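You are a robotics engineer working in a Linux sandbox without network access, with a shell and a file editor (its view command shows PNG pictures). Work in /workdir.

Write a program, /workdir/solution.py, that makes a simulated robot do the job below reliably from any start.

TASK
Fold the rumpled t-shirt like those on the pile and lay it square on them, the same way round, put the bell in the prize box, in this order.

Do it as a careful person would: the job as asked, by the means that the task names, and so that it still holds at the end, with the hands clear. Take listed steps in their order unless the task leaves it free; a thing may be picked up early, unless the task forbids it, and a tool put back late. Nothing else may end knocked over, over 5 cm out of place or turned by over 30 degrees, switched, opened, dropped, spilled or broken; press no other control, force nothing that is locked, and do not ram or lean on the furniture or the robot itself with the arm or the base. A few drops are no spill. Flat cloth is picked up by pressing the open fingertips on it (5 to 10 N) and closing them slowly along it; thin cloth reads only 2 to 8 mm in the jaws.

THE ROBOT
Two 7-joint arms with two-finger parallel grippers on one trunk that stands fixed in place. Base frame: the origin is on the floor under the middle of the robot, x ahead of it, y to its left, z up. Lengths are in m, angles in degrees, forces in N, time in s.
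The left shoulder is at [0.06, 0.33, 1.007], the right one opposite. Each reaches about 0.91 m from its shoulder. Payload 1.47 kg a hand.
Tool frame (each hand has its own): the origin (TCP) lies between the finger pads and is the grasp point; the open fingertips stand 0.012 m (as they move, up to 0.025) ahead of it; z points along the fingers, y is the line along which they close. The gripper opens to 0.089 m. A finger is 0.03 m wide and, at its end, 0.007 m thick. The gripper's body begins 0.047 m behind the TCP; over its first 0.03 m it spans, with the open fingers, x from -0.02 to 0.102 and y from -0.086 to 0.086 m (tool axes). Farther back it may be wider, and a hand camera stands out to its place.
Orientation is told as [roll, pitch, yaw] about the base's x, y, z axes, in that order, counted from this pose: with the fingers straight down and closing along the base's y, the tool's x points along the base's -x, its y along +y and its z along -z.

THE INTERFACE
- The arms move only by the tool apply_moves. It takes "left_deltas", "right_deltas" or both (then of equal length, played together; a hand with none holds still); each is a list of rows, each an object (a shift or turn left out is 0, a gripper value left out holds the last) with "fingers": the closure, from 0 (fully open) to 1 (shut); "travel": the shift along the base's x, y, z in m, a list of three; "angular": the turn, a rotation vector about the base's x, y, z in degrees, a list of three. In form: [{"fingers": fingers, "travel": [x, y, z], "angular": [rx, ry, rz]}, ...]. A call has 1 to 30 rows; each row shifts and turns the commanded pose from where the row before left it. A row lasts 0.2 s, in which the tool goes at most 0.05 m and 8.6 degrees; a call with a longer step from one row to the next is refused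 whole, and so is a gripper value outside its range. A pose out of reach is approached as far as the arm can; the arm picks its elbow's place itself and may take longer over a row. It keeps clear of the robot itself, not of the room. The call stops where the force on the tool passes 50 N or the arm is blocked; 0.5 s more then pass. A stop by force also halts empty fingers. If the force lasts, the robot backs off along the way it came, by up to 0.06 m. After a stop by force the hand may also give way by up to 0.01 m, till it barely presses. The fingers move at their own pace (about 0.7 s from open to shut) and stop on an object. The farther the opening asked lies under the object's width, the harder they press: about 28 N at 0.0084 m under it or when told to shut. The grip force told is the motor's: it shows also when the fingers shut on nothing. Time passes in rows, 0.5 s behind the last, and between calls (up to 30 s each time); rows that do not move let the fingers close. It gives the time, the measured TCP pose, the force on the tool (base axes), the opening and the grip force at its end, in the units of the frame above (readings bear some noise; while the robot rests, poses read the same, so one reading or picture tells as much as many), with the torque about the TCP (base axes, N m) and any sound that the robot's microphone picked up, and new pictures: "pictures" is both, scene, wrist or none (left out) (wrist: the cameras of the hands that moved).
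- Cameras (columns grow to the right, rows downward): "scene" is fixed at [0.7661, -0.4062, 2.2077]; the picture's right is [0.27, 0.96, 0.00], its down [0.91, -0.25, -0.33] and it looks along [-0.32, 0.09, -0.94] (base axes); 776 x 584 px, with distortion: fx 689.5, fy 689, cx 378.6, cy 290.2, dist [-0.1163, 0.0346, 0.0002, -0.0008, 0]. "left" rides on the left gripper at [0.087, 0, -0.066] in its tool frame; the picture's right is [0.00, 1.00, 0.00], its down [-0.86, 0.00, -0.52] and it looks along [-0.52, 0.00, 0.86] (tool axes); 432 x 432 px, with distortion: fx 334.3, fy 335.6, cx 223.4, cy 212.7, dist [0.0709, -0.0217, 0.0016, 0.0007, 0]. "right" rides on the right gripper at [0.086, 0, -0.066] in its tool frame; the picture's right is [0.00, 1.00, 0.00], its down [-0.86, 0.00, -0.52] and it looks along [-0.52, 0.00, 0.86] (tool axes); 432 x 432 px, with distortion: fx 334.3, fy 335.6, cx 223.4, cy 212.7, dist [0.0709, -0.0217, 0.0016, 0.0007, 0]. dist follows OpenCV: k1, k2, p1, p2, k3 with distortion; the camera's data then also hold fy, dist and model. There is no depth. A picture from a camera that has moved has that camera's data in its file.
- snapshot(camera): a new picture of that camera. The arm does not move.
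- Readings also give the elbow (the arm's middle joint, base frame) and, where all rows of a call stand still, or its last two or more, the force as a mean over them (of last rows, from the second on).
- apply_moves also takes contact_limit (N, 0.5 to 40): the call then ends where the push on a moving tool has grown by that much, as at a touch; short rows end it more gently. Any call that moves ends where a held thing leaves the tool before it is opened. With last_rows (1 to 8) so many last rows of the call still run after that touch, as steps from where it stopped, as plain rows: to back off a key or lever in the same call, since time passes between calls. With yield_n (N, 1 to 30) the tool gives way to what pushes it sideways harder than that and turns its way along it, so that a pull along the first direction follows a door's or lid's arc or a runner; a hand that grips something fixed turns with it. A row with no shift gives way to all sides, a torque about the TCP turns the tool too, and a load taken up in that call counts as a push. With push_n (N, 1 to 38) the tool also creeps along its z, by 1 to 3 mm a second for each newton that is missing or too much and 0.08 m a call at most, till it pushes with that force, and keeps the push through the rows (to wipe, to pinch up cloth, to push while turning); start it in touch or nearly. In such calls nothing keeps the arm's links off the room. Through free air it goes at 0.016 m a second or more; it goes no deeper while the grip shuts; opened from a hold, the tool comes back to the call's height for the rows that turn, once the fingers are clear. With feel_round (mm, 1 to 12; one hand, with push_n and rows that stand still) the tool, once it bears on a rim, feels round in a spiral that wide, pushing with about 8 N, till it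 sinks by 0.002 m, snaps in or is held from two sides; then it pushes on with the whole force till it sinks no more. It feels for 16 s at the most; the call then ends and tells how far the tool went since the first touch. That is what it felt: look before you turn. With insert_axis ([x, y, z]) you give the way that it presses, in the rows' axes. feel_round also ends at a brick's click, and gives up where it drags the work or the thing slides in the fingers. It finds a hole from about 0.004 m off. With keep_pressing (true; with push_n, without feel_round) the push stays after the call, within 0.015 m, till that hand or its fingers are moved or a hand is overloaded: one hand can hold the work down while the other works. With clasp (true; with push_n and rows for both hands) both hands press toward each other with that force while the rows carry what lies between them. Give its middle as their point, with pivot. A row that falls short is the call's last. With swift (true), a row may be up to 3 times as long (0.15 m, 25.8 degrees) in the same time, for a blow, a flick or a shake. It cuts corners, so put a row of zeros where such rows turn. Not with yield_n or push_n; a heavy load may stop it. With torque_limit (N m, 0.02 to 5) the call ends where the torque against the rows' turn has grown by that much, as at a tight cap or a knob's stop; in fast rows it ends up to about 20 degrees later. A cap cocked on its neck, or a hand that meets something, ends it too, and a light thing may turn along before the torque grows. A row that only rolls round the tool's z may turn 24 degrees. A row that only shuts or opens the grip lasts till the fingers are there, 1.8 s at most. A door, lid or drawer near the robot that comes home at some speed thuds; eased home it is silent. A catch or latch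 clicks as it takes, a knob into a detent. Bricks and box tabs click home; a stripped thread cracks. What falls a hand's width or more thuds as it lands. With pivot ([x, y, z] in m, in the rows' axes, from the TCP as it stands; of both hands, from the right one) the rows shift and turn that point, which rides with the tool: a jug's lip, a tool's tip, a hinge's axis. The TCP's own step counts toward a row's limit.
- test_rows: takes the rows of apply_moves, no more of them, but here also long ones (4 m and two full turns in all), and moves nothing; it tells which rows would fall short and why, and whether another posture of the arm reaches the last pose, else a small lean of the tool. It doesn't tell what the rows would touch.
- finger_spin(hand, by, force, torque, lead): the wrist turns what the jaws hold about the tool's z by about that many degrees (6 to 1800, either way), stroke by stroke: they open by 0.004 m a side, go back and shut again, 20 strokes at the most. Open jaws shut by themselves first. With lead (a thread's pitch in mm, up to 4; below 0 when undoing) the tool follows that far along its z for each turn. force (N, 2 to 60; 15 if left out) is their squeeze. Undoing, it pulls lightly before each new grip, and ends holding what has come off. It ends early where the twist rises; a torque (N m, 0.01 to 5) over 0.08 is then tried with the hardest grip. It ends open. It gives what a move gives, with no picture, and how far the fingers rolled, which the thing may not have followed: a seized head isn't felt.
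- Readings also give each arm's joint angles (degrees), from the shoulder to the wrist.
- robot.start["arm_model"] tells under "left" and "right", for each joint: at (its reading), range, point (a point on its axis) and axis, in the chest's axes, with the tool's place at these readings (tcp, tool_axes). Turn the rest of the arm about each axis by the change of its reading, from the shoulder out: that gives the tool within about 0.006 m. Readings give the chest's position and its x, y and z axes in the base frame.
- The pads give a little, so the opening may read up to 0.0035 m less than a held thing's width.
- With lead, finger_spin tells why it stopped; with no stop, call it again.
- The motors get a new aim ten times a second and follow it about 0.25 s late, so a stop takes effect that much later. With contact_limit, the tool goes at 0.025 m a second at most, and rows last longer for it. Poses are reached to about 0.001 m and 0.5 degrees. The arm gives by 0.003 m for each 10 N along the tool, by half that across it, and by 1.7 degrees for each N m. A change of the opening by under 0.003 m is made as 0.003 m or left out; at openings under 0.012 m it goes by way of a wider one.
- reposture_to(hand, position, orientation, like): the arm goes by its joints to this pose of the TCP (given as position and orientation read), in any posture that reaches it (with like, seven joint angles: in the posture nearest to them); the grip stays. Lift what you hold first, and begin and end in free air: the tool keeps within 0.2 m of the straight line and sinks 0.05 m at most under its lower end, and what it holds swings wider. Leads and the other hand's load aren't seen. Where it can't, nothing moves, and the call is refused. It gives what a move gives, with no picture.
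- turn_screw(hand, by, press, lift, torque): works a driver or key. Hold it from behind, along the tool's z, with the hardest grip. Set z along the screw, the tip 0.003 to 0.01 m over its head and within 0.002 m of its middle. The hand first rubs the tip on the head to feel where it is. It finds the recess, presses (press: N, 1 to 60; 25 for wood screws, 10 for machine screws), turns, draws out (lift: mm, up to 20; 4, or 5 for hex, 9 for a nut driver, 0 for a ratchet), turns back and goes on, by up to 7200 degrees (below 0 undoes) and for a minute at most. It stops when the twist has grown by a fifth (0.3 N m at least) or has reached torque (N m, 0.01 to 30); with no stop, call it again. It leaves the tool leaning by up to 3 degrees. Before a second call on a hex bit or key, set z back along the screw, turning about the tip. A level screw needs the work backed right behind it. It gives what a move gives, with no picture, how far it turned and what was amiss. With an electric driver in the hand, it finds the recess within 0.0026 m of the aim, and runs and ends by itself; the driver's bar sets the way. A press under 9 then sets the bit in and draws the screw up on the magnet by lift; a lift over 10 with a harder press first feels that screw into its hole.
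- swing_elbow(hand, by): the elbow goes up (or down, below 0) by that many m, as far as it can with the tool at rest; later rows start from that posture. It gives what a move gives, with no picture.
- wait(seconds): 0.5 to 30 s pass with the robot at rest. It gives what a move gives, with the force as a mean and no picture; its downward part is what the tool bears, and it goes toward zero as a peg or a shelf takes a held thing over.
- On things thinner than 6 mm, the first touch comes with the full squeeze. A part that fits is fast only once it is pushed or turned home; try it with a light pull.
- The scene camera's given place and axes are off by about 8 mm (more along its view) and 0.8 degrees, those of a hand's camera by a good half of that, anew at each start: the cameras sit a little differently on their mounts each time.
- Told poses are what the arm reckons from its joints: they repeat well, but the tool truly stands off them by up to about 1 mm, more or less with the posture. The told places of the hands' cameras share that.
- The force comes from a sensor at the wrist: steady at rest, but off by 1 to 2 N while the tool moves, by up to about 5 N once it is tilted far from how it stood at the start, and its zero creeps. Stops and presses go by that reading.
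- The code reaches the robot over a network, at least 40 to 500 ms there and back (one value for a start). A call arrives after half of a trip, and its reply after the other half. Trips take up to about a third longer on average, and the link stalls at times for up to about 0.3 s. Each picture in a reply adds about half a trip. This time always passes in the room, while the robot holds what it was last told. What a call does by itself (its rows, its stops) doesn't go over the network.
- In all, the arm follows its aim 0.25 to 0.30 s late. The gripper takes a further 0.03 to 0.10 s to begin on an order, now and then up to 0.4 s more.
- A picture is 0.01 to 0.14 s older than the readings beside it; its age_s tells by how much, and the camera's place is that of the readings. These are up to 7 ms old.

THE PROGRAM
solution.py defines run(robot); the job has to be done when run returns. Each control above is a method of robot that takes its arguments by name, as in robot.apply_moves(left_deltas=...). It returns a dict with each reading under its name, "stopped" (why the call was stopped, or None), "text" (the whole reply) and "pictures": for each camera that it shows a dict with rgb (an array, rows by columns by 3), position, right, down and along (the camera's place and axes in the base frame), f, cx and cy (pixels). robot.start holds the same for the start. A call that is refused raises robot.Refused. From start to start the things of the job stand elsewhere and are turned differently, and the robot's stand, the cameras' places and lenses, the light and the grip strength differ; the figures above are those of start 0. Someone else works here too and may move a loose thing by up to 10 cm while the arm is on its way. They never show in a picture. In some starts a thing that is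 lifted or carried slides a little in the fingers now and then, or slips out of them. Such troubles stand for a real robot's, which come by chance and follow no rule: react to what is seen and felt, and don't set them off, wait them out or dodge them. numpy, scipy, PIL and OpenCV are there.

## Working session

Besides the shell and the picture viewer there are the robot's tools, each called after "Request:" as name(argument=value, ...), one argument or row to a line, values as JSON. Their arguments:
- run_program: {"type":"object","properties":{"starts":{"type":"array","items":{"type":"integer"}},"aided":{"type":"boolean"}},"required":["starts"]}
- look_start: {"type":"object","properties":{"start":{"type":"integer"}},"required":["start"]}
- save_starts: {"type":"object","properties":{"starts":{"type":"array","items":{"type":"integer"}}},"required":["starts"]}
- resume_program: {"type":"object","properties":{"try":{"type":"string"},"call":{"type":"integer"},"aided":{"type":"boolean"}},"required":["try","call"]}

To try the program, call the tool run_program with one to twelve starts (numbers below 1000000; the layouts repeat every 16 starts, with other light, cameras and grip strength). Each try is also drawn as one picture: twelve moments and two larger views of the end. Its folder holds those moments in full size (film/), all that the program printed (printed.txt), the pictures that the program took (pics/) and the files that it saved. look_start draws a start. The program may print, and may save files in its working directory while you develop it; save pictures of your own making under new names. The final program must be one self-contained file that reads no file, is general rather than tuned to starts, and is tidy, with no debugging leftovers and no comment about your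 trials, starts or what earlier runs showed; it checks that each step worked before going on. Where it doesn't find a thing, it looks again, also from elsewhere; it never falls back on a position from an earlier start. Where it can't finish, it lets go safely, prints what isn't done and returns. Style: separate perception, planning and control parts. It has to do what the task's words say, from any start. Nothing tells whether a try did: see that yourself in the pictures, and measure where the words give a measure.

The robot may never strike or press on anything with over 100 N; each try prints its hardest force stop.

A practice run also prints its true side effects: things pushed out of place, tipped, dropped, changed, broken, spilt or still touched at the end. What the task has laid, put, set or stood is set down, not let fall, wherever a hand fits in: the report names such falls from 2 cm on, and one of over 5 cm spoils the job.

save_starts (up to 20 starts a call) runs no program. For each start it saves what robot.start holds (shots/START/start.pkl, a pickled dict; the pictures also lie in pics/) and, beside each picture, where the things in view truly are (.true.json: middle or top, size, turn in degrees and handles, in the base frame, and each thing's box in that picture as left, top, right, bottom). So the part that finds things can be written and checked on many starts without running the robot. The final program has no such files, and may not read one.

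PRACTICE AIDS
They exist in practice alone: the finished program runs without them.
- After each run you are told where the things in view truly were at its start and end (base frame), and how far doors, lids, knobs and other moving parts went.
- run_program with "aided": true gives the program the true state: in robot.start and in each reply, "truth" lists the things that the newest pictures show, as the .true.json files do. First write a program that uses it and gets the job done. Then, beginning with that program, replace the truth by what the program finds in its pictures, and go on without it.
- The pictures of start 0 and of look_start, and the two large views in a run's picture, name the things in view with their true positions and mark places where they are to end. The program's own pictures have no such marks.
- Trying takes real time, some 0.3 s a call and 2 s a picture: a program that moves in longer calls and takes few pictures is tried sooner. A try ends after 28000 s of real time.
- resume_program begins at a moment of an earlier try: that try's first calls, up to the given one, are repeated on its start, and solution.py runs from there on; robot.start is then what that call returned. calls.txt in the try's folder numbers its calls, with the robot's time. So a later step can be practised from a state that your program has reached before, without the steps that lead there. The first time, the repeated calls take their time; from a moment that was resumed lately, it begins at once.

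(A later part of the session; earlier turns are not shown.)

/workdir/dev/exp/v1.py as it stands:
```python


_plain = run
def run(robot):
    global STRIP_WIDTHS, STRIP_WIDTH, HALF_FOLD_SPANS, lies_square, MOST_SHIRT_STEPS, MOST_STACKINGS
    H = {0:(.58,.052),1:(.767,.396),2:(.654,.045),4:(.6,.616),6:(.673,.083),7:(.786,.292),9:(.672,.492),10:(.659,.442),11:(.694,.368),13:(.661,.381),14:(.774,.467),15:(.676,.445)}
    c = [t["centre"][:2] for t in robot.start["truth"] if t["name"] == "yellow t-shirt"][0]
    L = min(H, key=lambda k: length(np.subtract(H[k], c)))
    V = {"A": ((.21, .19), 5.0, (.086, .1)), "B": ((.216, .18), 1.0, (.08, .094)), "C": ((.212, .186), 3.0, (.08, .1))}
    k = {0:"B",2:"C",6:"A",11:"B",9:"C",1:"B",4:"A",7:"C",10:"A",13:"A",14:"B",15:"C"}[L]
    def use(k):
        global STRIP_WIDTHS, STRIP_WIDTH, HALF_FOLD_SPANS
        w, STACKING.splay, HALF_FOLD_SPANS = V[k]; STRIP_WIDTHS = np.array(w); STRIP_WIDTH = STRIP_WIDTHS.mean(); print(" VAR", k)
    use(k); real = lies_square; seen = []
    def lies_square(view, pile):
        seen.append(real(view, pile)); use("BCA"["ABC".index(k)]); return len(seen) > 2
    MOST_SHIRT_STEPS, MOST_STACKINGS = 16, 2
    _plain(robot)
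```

```bash
cd /workdir/dev; ls; python3 q.py 025; wc src/*
```

```text
base.py
belldata.py
e1.py
e2.py
e3.py
e4.py
e5.py
e6.py
e7.py
e8.py
e9.py
ed.py
exp
fake.py
fin.py
head.py
last.sh
lib.py
mk.sh
mont.py
ort.py
pk.py
plantest.py
prim.py
prof.py
pv.py
q.py
rv.py
sc.py
src
src_016
src_022
src_024
st.py
util.py
vis.py
A 68 th-73 size 253x233 fill 0.88 W 202 212 220 229 232 collar w105 o+1 bike w118 o+9 top 0.835
A 70 th -3 size 238x218 fill 0.88 W 190 198 208 214 218 collar w104 o-3 bike w112 o+5 top 0.841
A 71 th-66 size 250x228 fill 0.87 W 196 206 210 220 226 collar w107 o-9 bike w124 o-4 top 0.833
A 71 th-68 size 242x223 fill 0.90 W 192 198 206 216 222 collar w107 o-17 bike w118 o-11 top 0.837
A 73 th -1 size 245x221 fill 0.89 W 198 206 212 216 216 collar w119 o-10 bike w122 o-6 top 0.836
A 73 th -2 size 246x235 fill 0.87 W 199 208 221 231 233 collar w107 o-0 bike w121 o+3 top 0.829
A 74 th-80 size 248x214 fill 0.92 W 202 208 212 214 210 collar w113 o+21 bike w120 o+4 top 0.838
A 77 th-69 size 241x238 fill 0.86 W 192 202 216 228 236 collar w113 o+1 bike w118 o-2 top 0.837
A 79 th-70 size 242x220 fill 0.88 W 192 202 214 220 220 collar w91 o-2 bike w118 o+9 top 0.836
A 79 th-71 size 246x236 fill 0.87 W 200 204 220 230 236 collar w105 o-8 bike w120 o+2 top 0.835
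B 64 th  4 size 240x232 fill 0.88 W 194 202 212 230 230 collar w111 o+6 bike w120 o+2 top 0.836
B 65 th-67 size 240x216 fill 0.91 W 190 198 208 210 214 collar w118 o-0 bike w112 o-10 top 0.84
B 68 th-67 size 249x218 fill 0.88 W 200 205 213 216 214 collar w94 o-19 bike w117 o-13 top 0.843
B 68 th-73 size 253x233 fill 0.87 W 200 212 220 230 232 collar w105 o-0 bike w118 o+11 top 0.835
B 70 th -3 size 234x218 fill 0.86 W 190 198 206 214 218 collar w106 o-2 bike w115 o+3 top 0.841
B 74 th-66 size 244x232 fill 0.89 W 200 208 216 228 232 collar w112 o+5 bike w120 o+6 top 0.836
B 74 th-80 size 248x214 fill 0.93 W 204 206 210 214 210 collar w112 o+21 bike w122 o+5 top 0.838
B 75 th -3 size 250x228 fill 0.88 W 200 208 216 226 228 collar w103 o+2 bike w112 o-6 top 0.833
B 77 th-68 size 244x233 fill 0.87 W 191 201 215 227 231 collar w143 o+11 bike w115 o-1 top 0.841
B 77 th-69 size 240x238 fill 0.86 W 192 202 214 226 234 collar w108 o-1 bike w118 o-4 top 0.837
B 78 th-83 size 246x238 fill 0.87 W 196 206 222 232 234 collar w115 o-5 bike w120 o-3 top 0.84
C 64 th  4 size 240x230 fill 0.86 W 192 202 212 230 230 collar w112 o+8 bike w120 o+3 top 0.836
C 65 th-66 size 246x228 fill 0.89 W 196 208 218 222 224 collar w108 o+4 bike w121 o-3 top 0.837
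C 65 th-67 size 239x216 fill 0.91 W 190 198 206 212 212 collar w109 o-4 bike w114 o-7 top 0.84
C 71 th-66 size 252x228 fill 0.87 W 196 206 210 220 226 collar w108 o-9 bike w124 o-4 top 0.833
C 73 th -1 size 243x223 fill 0.89 W 198 204 212 216 216 collar w119 o-11 bike w122 o-6 top 0.836
C 75 th -2 size 245x221 fill 0.90 W 200 206 210 218 220 collar w101 o-18 bike w116 o-11 top 0.835
C 75 th -3 size 250x228 fill 0.88 W 198 206 214 226 228 collar w102 o+2 bike w112 o-6 top 0.833
C 78 th-83 size 246x217 fill 0.92 W 198 202 206 210 214 collar w103 o-4 bike w119 o-5 top 0.833
C 78 th-83 size 246x238 fill 0.87 W 198 206 220 232 232 collar w113 o-4 bike w120 o-3 top 0.84
C 79 th-71 size 243x239 fill 0.87 W 200 207 220 233 237 collar w113 o-8 bike w120 o-3 top 0.835
  126   584  4351 src/1_base.py
  404  2197 18037 src/2_see.py
  449  3091 24315 src/3_plan.py
  267  1321 12042 src/4_ctrl.py
  282  1263 12796 src/5_task.py
   51   238  2238 src/9_dev.py
 1579  8694 73779 total
```

```bash
cd /workdir/dev; cat src/1_base.py src/5_task.py; cat mk.sh; cat ../exp/v1.py
```

```text
"""Fold a rumpled t-shirt, lay it on the pile, then put the bell in the prize box.

The shirt is spread out by hanging it from its corners and laying it down again.
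Each fold is made by pinching the cloth on the fold line, lifting it, and laying
it down so that the flap trails underneath. The last fold is laid straight on the
pile. That takes both hands, so where the pile stands too far to one side, its
board is slid within reach first and slid back afterwards.

A hand's pose is an array [x, y, z, facing, lean, roll]: the place of the shut
fingertips, the bearing of the hand's camera, the tilt of the fingers toward that
bearing, and their tilt to the left of it.
"""
import itertools
from dataclasses import dataclass, replace

import cv2
import numpy as np
from scipy import ndimage, optimize
from scipy.spatial.transform import Rotation

# ----------------------------------------------------------------------------
# Robot, things and geometry
# ----------------------------------------------------------------------------

HANDS = ("left", "right")
SIDE = {"left": 1, "right": -1}
SHOULDER = {hand: np.array([0.06, 0.33 * SIDE[hand], 1.007]) for hand in HANDS}
FULL_OPENING = 0.0887
TIP_AHEAD = 0.024                    # shut fingertips ahead of the TCP
WRIST_BEHIND, WRIST_ASIDE = 0.271, 0.076   # wrist joint, from the fingertips
WRIST_RANGE = (0.15, 0.633)          # its usable distances from the shoulder
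FACING_RANGE = 140.0                 # of the camera, from straight outward
CAMERA_IN_HAND = np.array([0.087, 0.0, -0.066 - TIP_AHEAD])
CAMERA_LEAN = 31.0                   # lean at which the camera looks straight down

TABLE_Z = 0.74
BOARD_Z = TABLE_Z + 0.017
PILE_Z = BOARD_Z + 0.041
RIM_Z = BOARD_Z + 0.035
BELL_MIDDLE = 0.013                  # above what it stands on
BELL_RADIUS = 0.022

# Half of the flat shirt's outline: (up from the hem, out from the middle).
SHIRT_HALF = np.array([(0.0, 0.17), (0.295, 0.17), (0.28, 0.205), (0.365, 0.25), (0.44, 0.145),
                       (0.466, 0.072), (0.478, 0.06), (0.462, 0.035), (0.457, 0.0)])
SHIRT_OUTLINE = np.r_[SHIRT_HALF, SHIRT_HALF[-2::-1] * [1, -1]]
BODY_HALF_WIDTH = 0.17
STRIP_WIDTHS = np.array([0.202, 0.186])     # at the hem and the shoulders, with both sides folded under
STRIP_WIDTH = STRIP_WIDTHS.mean()


class Trouble(Exception):
    """A step did not work out."""


def wrap(angle):
    return (angle + 180.0) % 360.0 - 180.0


def length(v):
    return np.linalg.norm(v, axis=-1)


def unit(v):
    return v / np.maximum(length(v), 1e-9)[..., None]


def bearing(v):
    return np.degrees(np.arctan2(v[..., 1], v[..., 0]))


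def heading(angle):
    return np.stack([np.cos(np.radians(angle)), np.sin(np.radians(angle))], -1)


def vector(*parts):
    """Scalars or arrays, broadcast together, as the components of a vector."""
    return np.stack(np.broadcast_arrays(*parts), -1).astype(float)


def at_height(xy, z):
    return vector(xy[..., 0], xy[..., 1], z)


def rectangle(size):
    return np.asarray(size) / 2 * [(1, 1), (1, -1), (-1, -1), (-1, 1)]


def make_pose(tip, facing, lean=0.0, roll=0.0):
    return vector(tip[..., 0], tip[..., 1], tip[..., 2], facing, lean, roll)


def outward(hand, point):
    """The bearing of a point from the hand's shoulder."""
    return bearing(point[..., :2] - SHOULDER[hand][:2])


def tool_axes(pose):
    """The tool's axes as the columns of a matrix."""
    angles = (pose[..., [3, 5, 4]] * [1, 1, -1]).reshape(-1, 3)
    turned = Rotation.from_euler("ZXY", angles, degrees=True).as_matrix()
    return (turned * [1, -1, -1]).reshape(pose.shape[:-1] + (3, 3))


def tip_setback(opening):
    """How far the fingertips draw back as their linkage opens."""
    return TIP_AHEAD + 0.03 - np.sqrt(0.055 ** 2 - (opening / 2 - 0.0089) ** 2)


@dataclass
class Frame:
    """Level axes, or many of them: u points along the bearing, v to its left."""
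    origin: np.ndarray
    angle: np.ndarray

    def to_world(self, uv):
        uv = np.asarray(uv, float)
        return (self.origin + uv[..., :1] * heading(self.angle)
                + uv[..., 1:] * heading(self.angle + 90.0))

    def to_local(self, xy):
        return (xy - self.origin) @ np.array([heading(self.angle), heading(self.angle + 90.0)]).T

    def __getitem__(self, index):
        return Frame(self.origin[index], self.angle[index])


# ----------------------------------------------------------------------------
# The job
# ----------------------------------------------------------------------------

LOOKOUTS = np.array([(0.55, -0.3), (0.5, -0.7), (0.6, 0.15), (0.6, 0.6), (0.3, -0.1), (0.3, -0.6)])
AWKWARD = 45.0                       # cost of a fold at which the shirt is spread out anew instead
HOME_TOLERANCE = 0.015
MOST_STACKINGS = 3
MOST_SHIRT_STEPS = 28                # for each stacking
MOST_BELL_TRIES = 8
BELL_RANGE = 0.4                     # from the box, within which the bell is looked for


class Awkward(Exception):
    """The shirt lies where the hands cannot take the next step."""


def within_reach(hold):
    if hold.cost > AWKWARD:
        raise Awkward
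    return hold


class Job:
    """Looks, chooses a step, has it carried out, and looks again."""

    def __init__(self, robot):
        self.arms = Arms(robot)
        self.camera_errors = {hand: np.zeros(2) for hand in HANDS}
        self.clear = np.zeros(GRID_SHAPE, bool)
        self.pile = self.pile_home = self.shirt_place = self.released = None
        self.done = []

    def view(self, camera, z):
        """A new picture of a camera; it also renews the map of where the table is clear."""
        view = TopView(self.arms.picture(camera), z, camera in HANDS, self.camera_errors.get(camera, (0, 0)))
        clear = view.table()
        for mask in view.garments():
            clear |= grown(mask, 0.012)
        renewed = view.seen if camera in HANDS or not self.clear.any() else False
        self.clear = np.where(renewed, clear, self.clear)
        return view

    def look(self, place, z=TABLE_Z + 0.008, height=0.6, turn=0.0, hand=None):
        hand = hand or nearer_hand(place)
        self.arms.make_way(hand)
        self.arms.travel({hand: look_pose(hand, place, height, turn)}, FULL_OPENING)
        return self.view(hand, z)

    def search(self, name, spot, z):
        """What spot finds in the scene camera's picture, or else from one lookout after another."""
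        self.arms.park()
        found = spot(self.view("scene", z))
        for place in LOOKOUTS:
            if found is None:
                found = spot(self.look(place, z))
        if found is None:
            raise Trouble(f"the {name} is nowhere to be seen")
        return found

    def calibrate(self, hand, place):
        views = [self.look(place, turn=turn, hand=hand) for turn in (40 * SIDE[hand], -40 * SIDE[hand])]
        self.camera_errors[hand] += camera_error(views, place)

    def survey(self):
        place = self.search("pile", spot_pile, TABLE_Z + 0.02)
        hand = nearer_hand(place)
        self.calibrate(hand, place)
        self.pile = find_pile(self.view(hand, TABLE_Z), place)
        self.pile_home = self.pile.board.origin
        self.shirt_place = self.search("t-shirt", lambda view: spot_shirt(view, self.pile), TABLE_Z + 0.02)
        self.calibrate(HANDS[hand == "left"], self.shirt_place)
        print("   pile", self.pile)  # DEV
        return True

    def room(self):
        return Room(~opened(~self.clear | self.pile.board_mask(), 0.007))

    def look_at_shirt(self):
        """The shirt on the table, or None if it is on the pile."""
        for height in (0.64, 0.7):
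            view = self.look(self.shirt_place, height=height)
            if loose_garment(view, self.pile) is None:
                if self.done[-1:] in (["stack"], ["off the pile"]):
                    return None
                view = self.look(self.search("t-shirt", lambda v: spot_shirt(v, self.pile), view.z), height=height)
            mask = loose_garment(view, self.pile)
            if mask is None:
                raise Trouble("the t-shirt is not where it seemed to be")
            shirt = Shirt(view, mask)
            self.shirt_place = shirt.middle
            if shirt.whole:
                break
        return shirt

    def look_at_pile(self, shift=0.0):
        place = self.pile.frame.origin + (0, shift)
        found = find_pile(self.look(place), place)
        self.pile = replace(self.pile, frame=found.frame, board=found.board)
        print("   pile", self.pile)  # DEV

    def carry_out(self, step, hold, opening, **options):
        if len(hold.tracks) == 1:
            self.arms.make_way(*hold.tracks)
        else:
            self.arms.park()
        print("   hold", step, round(float(hold.cost), 2), {h: np.round(t[[0, -3, -1]], 2).tolist() for h, t in hold.tracks.items()})  # DEV
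        self.done.append(step)
        tracks = np.array(list(hold.tracks.values()))[..., :2]
        self.released = tracks[:, -1]
        lift_and_lay(self.arms, hold, opening, **options)
        self.shirt_place = tracks[:, [-3, -1, -1]].mean(axis=(0, 1))

    def hang_by_one_end(self, shirt):
        """Start afresh. The end that is taken is laid toward the right, where the right hand gets it."""
        if shirt.lies_flat():
            tip = shirt.right_sleeve_tip()
        elif self.done:
            tip = shirt.farthest_from([*self.released, self.pile.frame.origin])
        else:
            tip = shirt.loose_end()
        grip = shirt.bite(shirt.bite(tip, 0.045), 0.025)
        self.carry_out("by one end", plan_by_one_end(grip, self.room()), 0.06, pace=BRISK)

    def spread(self, step, shirt):
        if step == "by the hem":
            hold = plan_by_hem(shirt, self.room())
        else:
            tips = shirt.corners(2) if step == "by two ends" else shirt.sleeve_tips()
            hold = plan_by_two_ends(shirt, tips, self.room())
        self.carry_out(step, within_reach(hold), 0.04, taut=True, pace=BRISK)

    def fold_first_side(self, shirt):
        holds = [plan_first_crease(shirt, side, self.pile, self.room()) for side in (1, -1)]
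        print("   first side", {s: (d["site"].angle, np.round(d["costs"], 1).tolist()) for s, d in DEBUG.items()})  # DEV
        self.carry_out("first side", within_reach(min(holds, key=lambda hold: hold.cost)), 2 * PLEAT)

    def fold_second_side(self, shirt):
        points = second_crease_grips(shirt)
        out = heading(bearing(points[1] - points[0]) - 90 * shirt.folded[0])
        hold = cheapest(plan_second_crease(points[::order, None], out[None], self.room()) for order in (1, -1))
        self.carry_out("second side", within_reach(hold), 2 * PLEAT, draw=-PLEAT * out)

    def slide_pile(self, shift):
        before = self.pile.board.origin
        self.arms.make_way(nearer_hand(before))
        slide_board(self.arms, self.pile, shift)
        self.look_at_pile(shift)
        if abs(self.pile.board.origin[1] - before[1] - shift) > 0.025:
            raise Trouble("the pile's board did not slide as far as it was pushed")

    def slide_pile_home(self):
        """Returns whether the pile's board stands where it was found."""
        if abs(self.pile_home[1] - self.pile.board.origin[1]) > HOME_TOLERANCE:
            self.slide_pile(self.pile_home[1] - self.pile.board.origin[1])
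            return abs(self.pile_home[1] - self.pile.board.origin[1]) <= HOME_TOLERANCE
        return True

    def fold_onto_pile(self, shirt):
        self.look_at_pile()
        shift = plan_pile_shift(self.pile)
        if shift:
            self.slide_pile(shift)
            shirt = self.look_at_shirt()
            if shirt is None or not shirt.is_even_strip():
                raise Trouble("the t-shirt no longer lies as it did")
        piles = Frame(self.pile.frame.origin[None], np.array([self.pile.frame.angle]))
        hold = plan_half_fold(half_fold_grips(shirt)[:, None], piles, self.pile.size, self.room())[0]
        self.carry_out("stack", within_reach(hold), 0.05, pace=GENTLE)

    def advance_shirt(self):
        """Take the next step with the shirt; returns whether that laid it on the pile."""
        shirt = self.look_at_shirt()
        if shirt is None:
            view = self.look(self.pile.frame.origin)
            hold = plan_off_pile(view, self.pile, self.room(), self.done.count("off the pile"))
            self.carry_out("off the pile", hold, 0.06)
            return False
        step = next_step(shirt, self.done)
        print("STEP", step, "match", round(shirt.match, 3), shirt.folded, shirt.face_up, shirt.whole, shirt.frame.origin.round(3), round(shirt.frame.angle), length(shirt.corners(3) - np.roll(shirt.corners(3), 1, 0)).round(3))  # DEV
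        try:
            if step == "stack":
                self.fold_onto_pile(shirt)
                return True
            if step == "by one end":
                self.hang_by_one_end(shirt)
                return False
            self.slide_pile_home()
            if step == "second side":
                self.fold_second_side(shirt)
            elif step == "first side":
                self.fold_first_side(shirt)
            else:
                self.spread(step, shirt)
        except Awkward:
            print("AWKWARD")  # DEV
            self.hang_by_one_end(shirt)
        return False

    def inspect_pile(self):
        return lies_square(self.look(self.pile.frame.origin, PILE_Z + 0.012), self.pile)

    def stack_shirt(self):
        """Fold the shirt onto the pile, and again if it does not lie square; returns whether it does."""
        for _ in range(MOST_STACKINGS):
            if not self.keep_at(self.advance_shirt, MOST_SHIRT_STEPS):
                break
            if self.keep_at(self.inspect_pile, 2):
                return True
        return False

    def look_down(self, hand, pose, z):
        """The view from an upright hand some way above a pose."""
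        self.arms.make_way(hand)
        self.arms.travel({hand: pose}, FULL_OPENING)
        return self.view(hand, z)

    def approach_bell(self, hand, bell, region, boards):
        """Bring the hand just above the bell, looking on the way; returns the grasp."""
        grasp = make_pose(at_height(bell, BOARD_Z), outward(hand, bell))
        for _ in range(2):
            view = self.look_down(hand, grasp, grasp[2] - GRASP_GAP + BELL_MIDDLE)
            bell = find_bell(view, region)
            if bell is None:
                raise Trouble("the bell is not where it was")
            grasp = plan_bell_grasp(hand, view, bell, boards)
            print("   bell", grasp.round(3).tolist())  # DEV
        hover(self.arms, hand, grasp)
        below = find_bell(self.view(hand, view.z), region)
        print("   below", below, bell)  # DEV
        if below is None or length(below - bell) > 0.012:
            raise Trouble("the bell is no longer under the hand")
        return grasp

    def box_bell(self):
        """Returns whether the bell is seen in the box afterwards."""
        place = self.search("prize box", find_box, RIM_Z)[0].origin
        hand = nearer_hand(place)
        facing = outward(hand, place)
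        over_box = make_pose(at_height(place + 0.06 * heading(facing), RIM_Z + 0.2), facing)
        view = self.look_down(hand, over_box, RIM_Z)
        box = find_box(view)
        if box is None:
            raise Trouble("the prize box is not where it seemed to be")
        inside = cell_mask(box[0].to_world(rectangle(box[1] - 0.03)))
        if find_bell(view.at(BOARD_Z + BELL_MIDDLE), inside) is not None:
            return True
        region = grown(hull_of(opened(self.clear, 0.03)), 0.01) & grown(inside, BELL_RANGE)
        bell = find_bell(self.look(place, BOARD_Z + BELL_MIDDLE), region)
        if bell is None:
            bell = self.search("bell", lambda other: find_bell(other, region), BOARD_Z + BELL_MIDDLE)
        grasp = self.approach_bell(hand, bell, region, find_boards(view) | self.pile.board_mask())
        hang = pick_up(self.arms, hand, grasp)
        set_down(self.arms, hand, plan_box_place(hand, view, box), hang)
        return find_bell(self.look_down(hand, over_box, BOARD_Z + BELL_MIDDLE), inside) is not None

    def keep_at(self, step, most):
        """Repeat a step until it reports success; returns whether it did."""
        for _ in range(most):
            try:
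                if step():
                    return True
            except Trouble as trouble:
                print(f"Trying again: {trouble}.")
                let_go(self.arms)
        return False


def run(robot):
    job = Job(robot)
    if job.keep_at(job.survey, 3):
        if not job.stack_shirt():
            print("Not done: the t-shirt does not lie folded on the pile.")
        if not job.keep_at(job.slide_pile_home, 4):
            print("Not done: the pile's board is not back in its place.")
        if not job.keep_at(job.box_bell, MOST_BELL_TRIES):
            print("Not done: the bell is not in the prize box.")
    else:
        print("Not done: the t-shirt is not folded and the bell is not in the prize box.")
    let_go(job.arms)
    job.arms.picture("scene")  # DEV
#!/bin/bash
# mk.sh [extra files]: development build with the logging wrapper;  mk.sh final: the plain program
cd /workdir/dev/src
if [ "$1" = final ]; then cat [1-5]_*.py | grep -v "# DEV" > ../../solution.py; else cat [1-5]_*.py "$@" 9_dev.py > ../../solution.py; fi
python3 -m py_compile ../../solution.py; datecat: ../exp/v1.py: No such file or directory
```

```bash
cd /workdir/dev; cat src/2_see.py
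```

```text
# ----------------------------------------------------------------------------
# Perception
# ----------------------------------------------------------------------------

CELL = 0.002
GRID_ORIGIN = np.array([0.1, -1.1])
GRID_SHAPE = (550, 1100)             # rows run along +x, columns along +y
TABLE_TINT = np.array([0.82, 1.0, 0.86])


def cell_places(mask):
    return np.argwhere(mask) * CELL + GRID_ORIGIN


def cell_mask(corners):
    outline = np.round((corners - GRID_ORIGIN) / CELL)[:, ::-1].astype(np.int32)
    return cv2.fillPoly(np.zeros(GRID_SHAPE, np.uint8), [outline], 1) > 0


def sample(grid, xy):
    """The values of a grid at places on the table."""
    index = np.moveaxis((xy - GRID_ORIGIN) / CELL, -1, 0)
    return ndimage.map_coordinates(grid, index, output=float, order=1, mode="nearest")


def depth_inside(mask):
    return cv2.distanceTransform(mask.astype(np.uint8), cv2.DIST_L2, 5) * CELL


def signed_depth(mask):
    return depth_inside(mask) - depth_inside(~mask)


def grown(mask, by):
    return depth_inside(~mask) <= by


def opened(mask, radius):
    return grown(depth_inside(mask) > radius, radius)


def blobs(mask, least_area):
    """The connected parts of a mask, holes filled, largest first."""
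    labels, _ = ndimage.label(mask)
    areas = np.bincount(labels.ravel())[1:] * CELL ** 2
    return [ndimage.binary_fill_holes(labels == i + 1)
            for i in np.argsort(-areas) if areas[i] >= least_area]


def bounding_box(points):
    """The frame at the middle of the smallest rectangle round the points, and its size."""
    middle, size, angle = cv2.minAreaRect((points * 1000).astype(np.float32))
    return Frame(np.array(middle) / 1000, angle), np.array(size) / 1000


def pixel_of(picture, points):
    """Where points, given from the camera's place, show in its picture."""
    seen = points @ np.array([picture["right"], picture["down"], picture["along"]]).T
    depth = np.maximum(seen[..., 2], 1e-3)
    x, y = seen[..., 0] / depth, seen[..., 1] / depth
    k1, k2, p1, p2, k3 = picture.get("dist", np.zeros(5))
    r2 = np.minimum(x * x + y * y, 1.5)
    gain = 1 + r2 * (k1 + r2 * (k2 + r2 * k3))
    column = (x * gain + 2 * p1 * x * y + p2 * (r2 + 2 * x * x)) * picture["f"]
    row = (y * gain + p1 * (r2 + 2 * y * y) + 2 * p2 * x * y) * picture.get("fy", picture["f"])
    pixels = vector(column + picture["cx"], row + picture["cy"])
    pixels[r2 >= 1.5] = -10
    return pixels.astype(np.float32)


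def clear_of_fingers(shape):
    """The part of a hand camera's picture that its open fingers leave free."""
    clear = np.ones(shape, np.uint8)
    finger = np.array([(0.0, 0.71), (0.05, 0.62), (0.22, 0.62), (0.28, 0.85), (0.23, 1.0), (0.0, 1.0)])
    for outline in (finger, finger * [-1, 1] + [1, 0]):
        cv2.fillPoly(clear, [(outline * shape[::-1]).astype(np.int32)], 0)
    return clear


class TopView:
    """A picture redrawn on a level plane, its colours balanced on the green table."""

    def __init__(self, picture, z, from_hand=True, error=(0.0, 0.0)):
        self.picture, self.z, self.from_hand, self.error = picture, z, from_hand, error
        self.eye = picture["position"] - np.array(error) @ [picture["right"], picture["down"]]
        places = np.moveaxis(np.indices(GRID_SHAPE), 0, -1) * CELL + GRID_ORIGIN
        pixels = pixel_of(picture, at_height(places, z) - self.eye)
        rgb = cv2.GaussianBlur(np.asarray(picture["rgb"], np.float32), (0, 0), 0.7) + 2.0
        clear = clear_of_fingers(rgb.shape[:2]) if from_hand else np.ones(rgb.shape[:2], np.uint8)
        self.seen = cv2.remap(clear, pixels, None, cv2.INTER_NEAREST) > 0
        rgb = cv2.remap(rgb, pixels, None, cv2.INTER_LINEAR, borderMode=cv2.BORDER_REPLICATE)
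        r, g, b = np.moveaxis(rgb, -1, 0)
        greenish = self.seen & (g * g > 1.15 * r * b) & (r < 1.1 * g) & (b > 0.55 * g) & (g > 25)
        table = np.median(rgb[greenish], axis=0) if greenish.any() else 128 * TABLE_TINT
        self.rgb = (rgb * TABLE_TINT / table).astype(np.float32)

    def at(self, z):
        return TopView(self.picture, z, self.from_hand, self.error)

    def table(self):
        r, g, b = np.moveaxis(cv2.GaussianBlur(self.rgb, (0, 0), 1.0), -1, 0)
        return self.seen & (g * g > 1.18 * r * b) & (r < 0.96 * g) & (r > 0.65 * g) & (b > 0.68 * g) & (g > 0.25)

    def yellow(self):
        r, g, b = np.moveaxis(self.rgb, -1, 0)
        return self.seen & (b < 0.48 * g) & (r > 0.8 * g) & (r < 1.7 * g) & (r > 0.25)

    def blue(self):
        r, g, b = np.moveaxis(self.rgb, -1, 0)
        return self.seen & (b > 1.2 * g) & (b > 1.6 * r)

    def red(self):
        r, g, _ = np.moveaxis(self.rgb, -1, 0)
        return self.seen & (r > 2.0 * g) & (r > 0.4)

    def wood(self):
        r, g, b = np.moveaxis(self.rgb, -1, 0)
        return opened(self.seen & (r > 0.98 * g) & (b > 0.52 * g) & (b < 0.84 * g) & (g > 0.5), 0.008)

    def garments(self, region=True):
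        return blobs(opened(self.yellow() & region, 0.004), 0.012)


def camera_error(views, place):
    """How far a hand's camera is off, along its picture's right and down.

    The views look straight down from one point, turned against each other: the
    error turns with the camera, while the garment at the place stays put.
    """
    middles = [hull_places(garment_near(view, place)).mean(axis=0) for view in views]
    axes = [np.array([view.picture["right"][:2], view.picture["down"][:2]]).T for view in views]
    error = np.linalg.solve(axes[0] - axes[1], middles[0] - middles[1])
    return error if length(error) < 0.025 else np.zeros(2)


def hull_of(mask):
    hull = cv2.convexHull(cv2.findNonZero(mask.astype(np.uint8)))
    return cv2.fillConvexPoly(np.zeros(mask.shape, np.uint8), hull, 1) > 0


def hull_places(mask):
    return cell_places(hull_of(mask))


def garment_near(view, place, within=0.15):
    found = [(length(cell_places(mask) - place).min(), i, mask) for i, mask in enumerate(view.garments())]
    if not found or min(found)[0] > within:
        raise Trouble("no shirt is in view where one was expected")
    return min(found)[2]


def ink_places(view, mask):
    """Where the print on a shirt's front shows."""
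    _, g, b = np.moveaxis(view.rgb, -1, 0)
    inner = depth_inside(mask) > 0.012
    return cell_places(inner & (b / g > np.median((b / g)[mask]) + 0.14) & (b > 0.9 * np.median(b[mask])))


@dataclass
class Pile:
    """The folded shirts and their board; u points toward the collars."""
    frame: Frame
    size: np.ndarray
    board: Frame
    board_size: np.ndarray
    print_place: np.ndarray          # in the frame

    def board_mask(self):
        return cell_mask(self.board.to_world(rectangle(self.board_size)))


def box_along(points, toward):
    """The bounding box, with u along whichever of its axes lies nearest to a bearing."""
    frame, size = bounding_box(points)
    quarters = int(round(wrap(toward - frame.angle) / 90))
    return Frame(frame.origin, wrap(frame.angle + 90 * quarters)), np.roll(size, quarters)


def find_pile(view, place):
    top = view.at(PILE_Z - 0.012)
    mask = hull_of(garment_near(top, place))
    points, ink = cell_places(mask), ink_places(top, mask)
    if len(ink) < 50:
        raise Trouble("the print on the pile is not to be seen")
    low = view.at(BOARD_Z)
    labels, _ = ndimage.label(opened(low.seen & ~low.table(), 0.03))
    base = labels == np.bincount(labels[mask]).argmax()
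    board, board_size = box_along(cell_places(base), bearing(points.mean(axis=0) - ink.mean(axis=0)))
    local = board.to_local(points)
    least, most = local.min(axis=0), local.max(axis=0)
    frame = Frame(board.to_world((least + most) / 2), board.angle)
    return Pile(frame, most - least, board, board_size, np.median(frame.to_local(ink), axis=0))


def lies_square(view, pile):
    """Whether the pile's outline has kept its edges, with a print in its place on top."""
    mask = garment_near(view, pile.frame.origin)
    local, ink = (pile.frame.to_local(points) for points in (cell_places(mask), ink_places(view, mask)))
    beyond = np.abs([local.min(axis=0), local.max(axis=0)]) - pile.size / 2
    print("VERDICT beyond", beyond.round(3).tolist(), "ink", len(ink), len(ink) and (np.median(ink, axis=0) - pile.print_place).round(3))  # DEV
    return beyond.max() < 0.016 and len(ink) > 150 and length(np.median(ink, axis=0) - pile.print_place) < 0.028


class Room:
    """Maps of how far each place lies inside the free table, and how far from the things on it."""

    def __init__(self, free):
        self.free = free
        self.for_cloth = signed_depth(free)
        self.for_hands = signed_depth(free | (depth_inside(hull_of(free)) < 0.02))


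def pattern_points(folded, spacing=0.008):
    """Points that cover the flat shirt with the given sides (+1, -1) folded under."""
    outline = (SHIRT_OUTLINE * 1000).astype(np.float32)
    grid = itertools.product(np.arange(spacing / 2, 0.5, spacing), np.arange(-31.5, 32) * spacing)
    return np.array([(u, v) for u, v in grid if all(side * v < STRIP_WIDTH / 2 for side in folded)
                     and cv2.pointPolygonTest(outline, (u * 1000, v * 1000), False) > 0]), spacing ** 2


class Shirt:
    """The loose shirt as it lies, and the flat pattern that fits it best.

    Its frame starts in the middle of the hem, with u toward the collar.
    """
    PRINT_MIDDLE = (0.3, 0.0)

    def __init__(self, view, mask):
        self.mask, self.points = mask, cell_places(mask)
        self.middle, self.area = self.points.mean(axis=0), len(self.points) * CELL ** 2
        self.whole = bool(view.seen[grown(mask, 0.006)].all())
        self.depth, self.ink = signed_depth(mask), ink_places(view, mask)
        self.match, self.folded, self.frame = max(map(self.fit, [(), (1,), (-1,), (1, -1)]), key=lambda f: f[0])
        self.local = self.frame.to_local(self.points)
        on_chest = length(self.frame.to_local(self.ink) - self.PRINT_MIDDLE) < 0.09
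        self.face_up = on_chest.sum() > 150
        self.hull = cv2.convexHull((self.points * 1000).astype(np.float32))[:, 0].astype(float) / 1000
        self.hem = self.find_hem()

    def fit(self, folded):
        pattern, point_area = pattern_points(folded)
        centre = pattern.mean(axis=0)
        both = len(pattern) * point_area + self.area

        def frame_of(guess):
            return Frame(Frame(self.middle + guess[:2] / 200, guess[2]).to_world(-centre), guess[2])

        def overlap(guess):
            inside = np.clip(sample(self.depth, frame_of(guess).to_world(pattern)) / 0.012 + 0.5, 0, 1)
            return inside.sum() * point_area / (both - inside.sum() * point_area)

        def print_off(guess):
            if len(self.ink) < 150:
                return 0.0
            return length(frame_of(guess).to_world(self.PRINT_MIDDLE) - np.median(self.ink, axis=0))

        first = max(vector(0, 0, np.arange(-180, 180, 6)), key=lambda g: overlap(g) - 0.5 * print_off(g))
        best = optimize.minimize(lambda g: -overlap(g), first, method="Nelder-Mead",
                                 options={"initial_simplex": first + 2 * np.eye(4, 3), "xatol": 0.1})
        return -best.fun, folded, frame_of(best.x)

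    def straying(self, corners):
        """How far a line through these places strays from the outline."""
        return np.abs(sample(self.depth, np.linspace(corners[:-1], corners[1:], 12))).max()

    def find_hem(self):
        """The hem's left and right corner if the lower body lies flat, else None."""
        def misfit(corners):
            up = 0.14 * heading(bearing(corners[1] - corners[0]) + 90)
            return self.straying(np.array([corners[0] + up, *corners, corners[1] + up]))

        pairs = [pair for pair in itertools.permutations(self.hull, 2) if 0.3 < length(pair[1] - pair[0]) < 0.38]
        best = min(pairs, key=misfit, default=None)
        return np.array(best) if best and misfit(best) < 0.025 else None

    def lies_flat(self):
        top_edge = self.frame.to_world(SHIRT_OUTLINE[SHIRT_OUTLINE[:, 0] > 0.4])
        return not self.folded and self.match > 0.85 and self.hem is not None and self.straying(top_edge) < 0.03

    def is_even_strip(self):
        """Whether the side folds run as planned, with the collar between them."""
        heights = np.linspace(0.03, 0.41, 20)
        edges = np.array([self.edge(side, heights) for side in (1, -1)])
        half_widths = np.interp(heights, (0.0, 0.45), STRIP_WIDTHS / 2)
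        print("   strip", (1000 * (np.abs(edges) - half_widths)[:, ::3]).round().tolist(), round(self.collar_v(), 3), np.ptp(self.local[:, 0]).round(3))  # DEV
        return np.abs(np.abs(edges) - half_widths).max() < 0.018 and abs(self.collar_v()) < 0.018

    def ends_at(self, v):
        """The u of the hem and of the top edge on a line along the shirt."""
        u = self.local[np.abs(self.local[:, 1] - v) < 0.003, 0]
        return (u.min(), u.max()) if len(u) else (0.0, 0.0)

    def edge(self, side, heights):
        """The v of a side's edge at these u."""
        return [side * (side * self.local[np.abs(self.local[:, 0] - u) < 0.003, 1]).max(initial=0) for u in heights]

    def side_line(self, side, first, last):
        """The v of a side's edge as a linear function of u, fitted between two heights."""
        heights = np.linspace(first, last, 20)
        return np.poly1d(np.polyfit(heights, self.edge(side, heights), 1))

    def collar_v(self):
        """The middle of the collar, from the notch that it makes in the top edge."""
        across = np.linspace(-0.078, 0.078, 40)
        notch = np.interp(np.abs(across), SHIRT_HALF[:3:-1, 1], SHIRT_HALF[:3:-1, 0])
        places = np.arange(-0.12, 0.12, 0.002)
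        top = [self.ends_at(v)[1] for v in places]

        def misfit(shift):
            rest = np.interp(across + shift, places, top) - notch
            return np.abs(rest - np.polyval(np.polyfit(across, rest, 1), across)).mean()

        return min(np.linspace(-0.04, 0.04, 81), key=misfit)

    def corners(self, count):
        """So many points of the outline, as far from each other as can be."""
        sets = np.array(list(itertools.combinations(self.hull, count)))
        return sets[length(sets - np.roll(sets, 1, axis=1)).prod(axis=1).argmax()]

    def sleeve_tips(self):
        """The tips of the sleeves if the shirt lies doubled along a diagonal, else None."""
        corners = self.corners(3)
        sides = length(corners - np.roll(corners, 1, axis=0))
        side, across, diagonal = np.argsort(sides)
        if 0.28 < sides[side] < 0.43 and sides[across] > 0.45 and sides[diagonal] > 0.49:
            return corners[[across, across - 1]]
        return None

    def farthest_from(self, places):
        return self.hull[length(self.hull[:, None] - places).min(axis=1).argmax()]

    def right_sleeve_tip(self):
        """The tip of the sleeve that is on the right when the shirt lies face up."""
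        return self.points[length(self.local - (0.375, -0.29 if self.face_up else 0.29)).argmin()]

    def loose_end(self):
        """The point that sticks out farthest from the bulk of the cloth."""
        bulk = opened(self.mask, min(0.05, 0.8 * self.depth.max()))
        return self.points[depth_inside(~bulk)[self.mask].argmax()]

    def bite(self, tip, size):
        """The middle of the cloth within some distance of a tip."""
        return self.points[length(self.points - tip) < size].mean(axis=0)


def disc_mean(mask, inner, outer):
    radius = length(np.moveaxis(np.indices((41, 41)) - 20, 0, -1)) * CELL
    kernel = np.clip((outer - radius) / CELL + 0.5, 0, 1) * (radius >= inner)
    return cv2.filter2D(mask.astype(np.float32), -1, (kernel / kernel.sum()).astype(np.float32))


def bell_colours(view):
    """Masks of the brass dome's colour, and of that or the black underside's."""
    r, g, b = np.moveaxis(view.rgb, -1, 0)
    brass = view.seen & (b < 0.56 * g) & (r > 0.9 * g) & (r < 2.0 * g)
    return brass, brass | view.seen & (g < 0.5) & (r > 0.88 * g) & (r < 1.6 * g)


def find_bell(view, region):
    """The middle of a round brass or black spot of the bell's size on table, board or box, or None."""
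    scores = [disc_mean(mask, 0, BELL_RADIUS) - disc_mean(mask | ~view.seen, 0.026, 0.034)
              for mask in bell_colours(view) & grown(region, 0.015)]
    on_ground = disc_mean(view.table() | view.wood() | view.blue(), 0.028, 0.04) > 0.3
    score = np.maximum(scores[0], scores[1] - 0.1) * region * on_ground
    if score.max() < 0.55:
        return None
    labels, _ = ndimage.label(score > score.max() - 0.08)
    return cell_places(labels == labels.flat[score.argmax()]).mean(axis=0)


def find_boards(view):
    """The mask of the wooden boards, with the corners that things on them hide."""
    boxes = [bounding_box(cell_places(mask)) for mask in blobs(view.at(BOARD_Z).wood(), 0.004)]
    return np.any([cell_mask(frame.to_world(rectangle(size))) for frame, size in boxes], axis=0)


def find_box(view):
    """The frame and size of the blue prize box, with u along its length, or None."""
    for mask in blobs(opened(view.blue(), 0.003), 0.005):
        frame, size = bounding_box(cell_places(mask))
        if 0.08 < size.min() and size.max() < 0.19 and view.seen[grown(mask, 0.004)].all():
            return Frame(frame.origin, frame.angle + 90 * size.argmax()), np.sort(size)[::-1]
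    return None


def spot_pile(view):
    """Roughly where a well-filled yellow rectangle lies, or None."""
    for mask in view.garments():
        frame, size = bounding_box(cell_places(mask))
        if size.min() > 0.17 and size.max() < 0.3 and mask.sum() * CELL ** 2 > 0.82 * size.prod():
            return frame.origin
    return None


def loose_garment(view, pile):
    """The mask of the largest garment that is not on the pile's board, or None."""
    return next(iter(view.garments(~pile.board_mask())), None)


def spot_shirt(view, pile):
    mask = loose_garment(view, pile)
    return None if mask is None else cell_places(mask).mean(axis=0)
```

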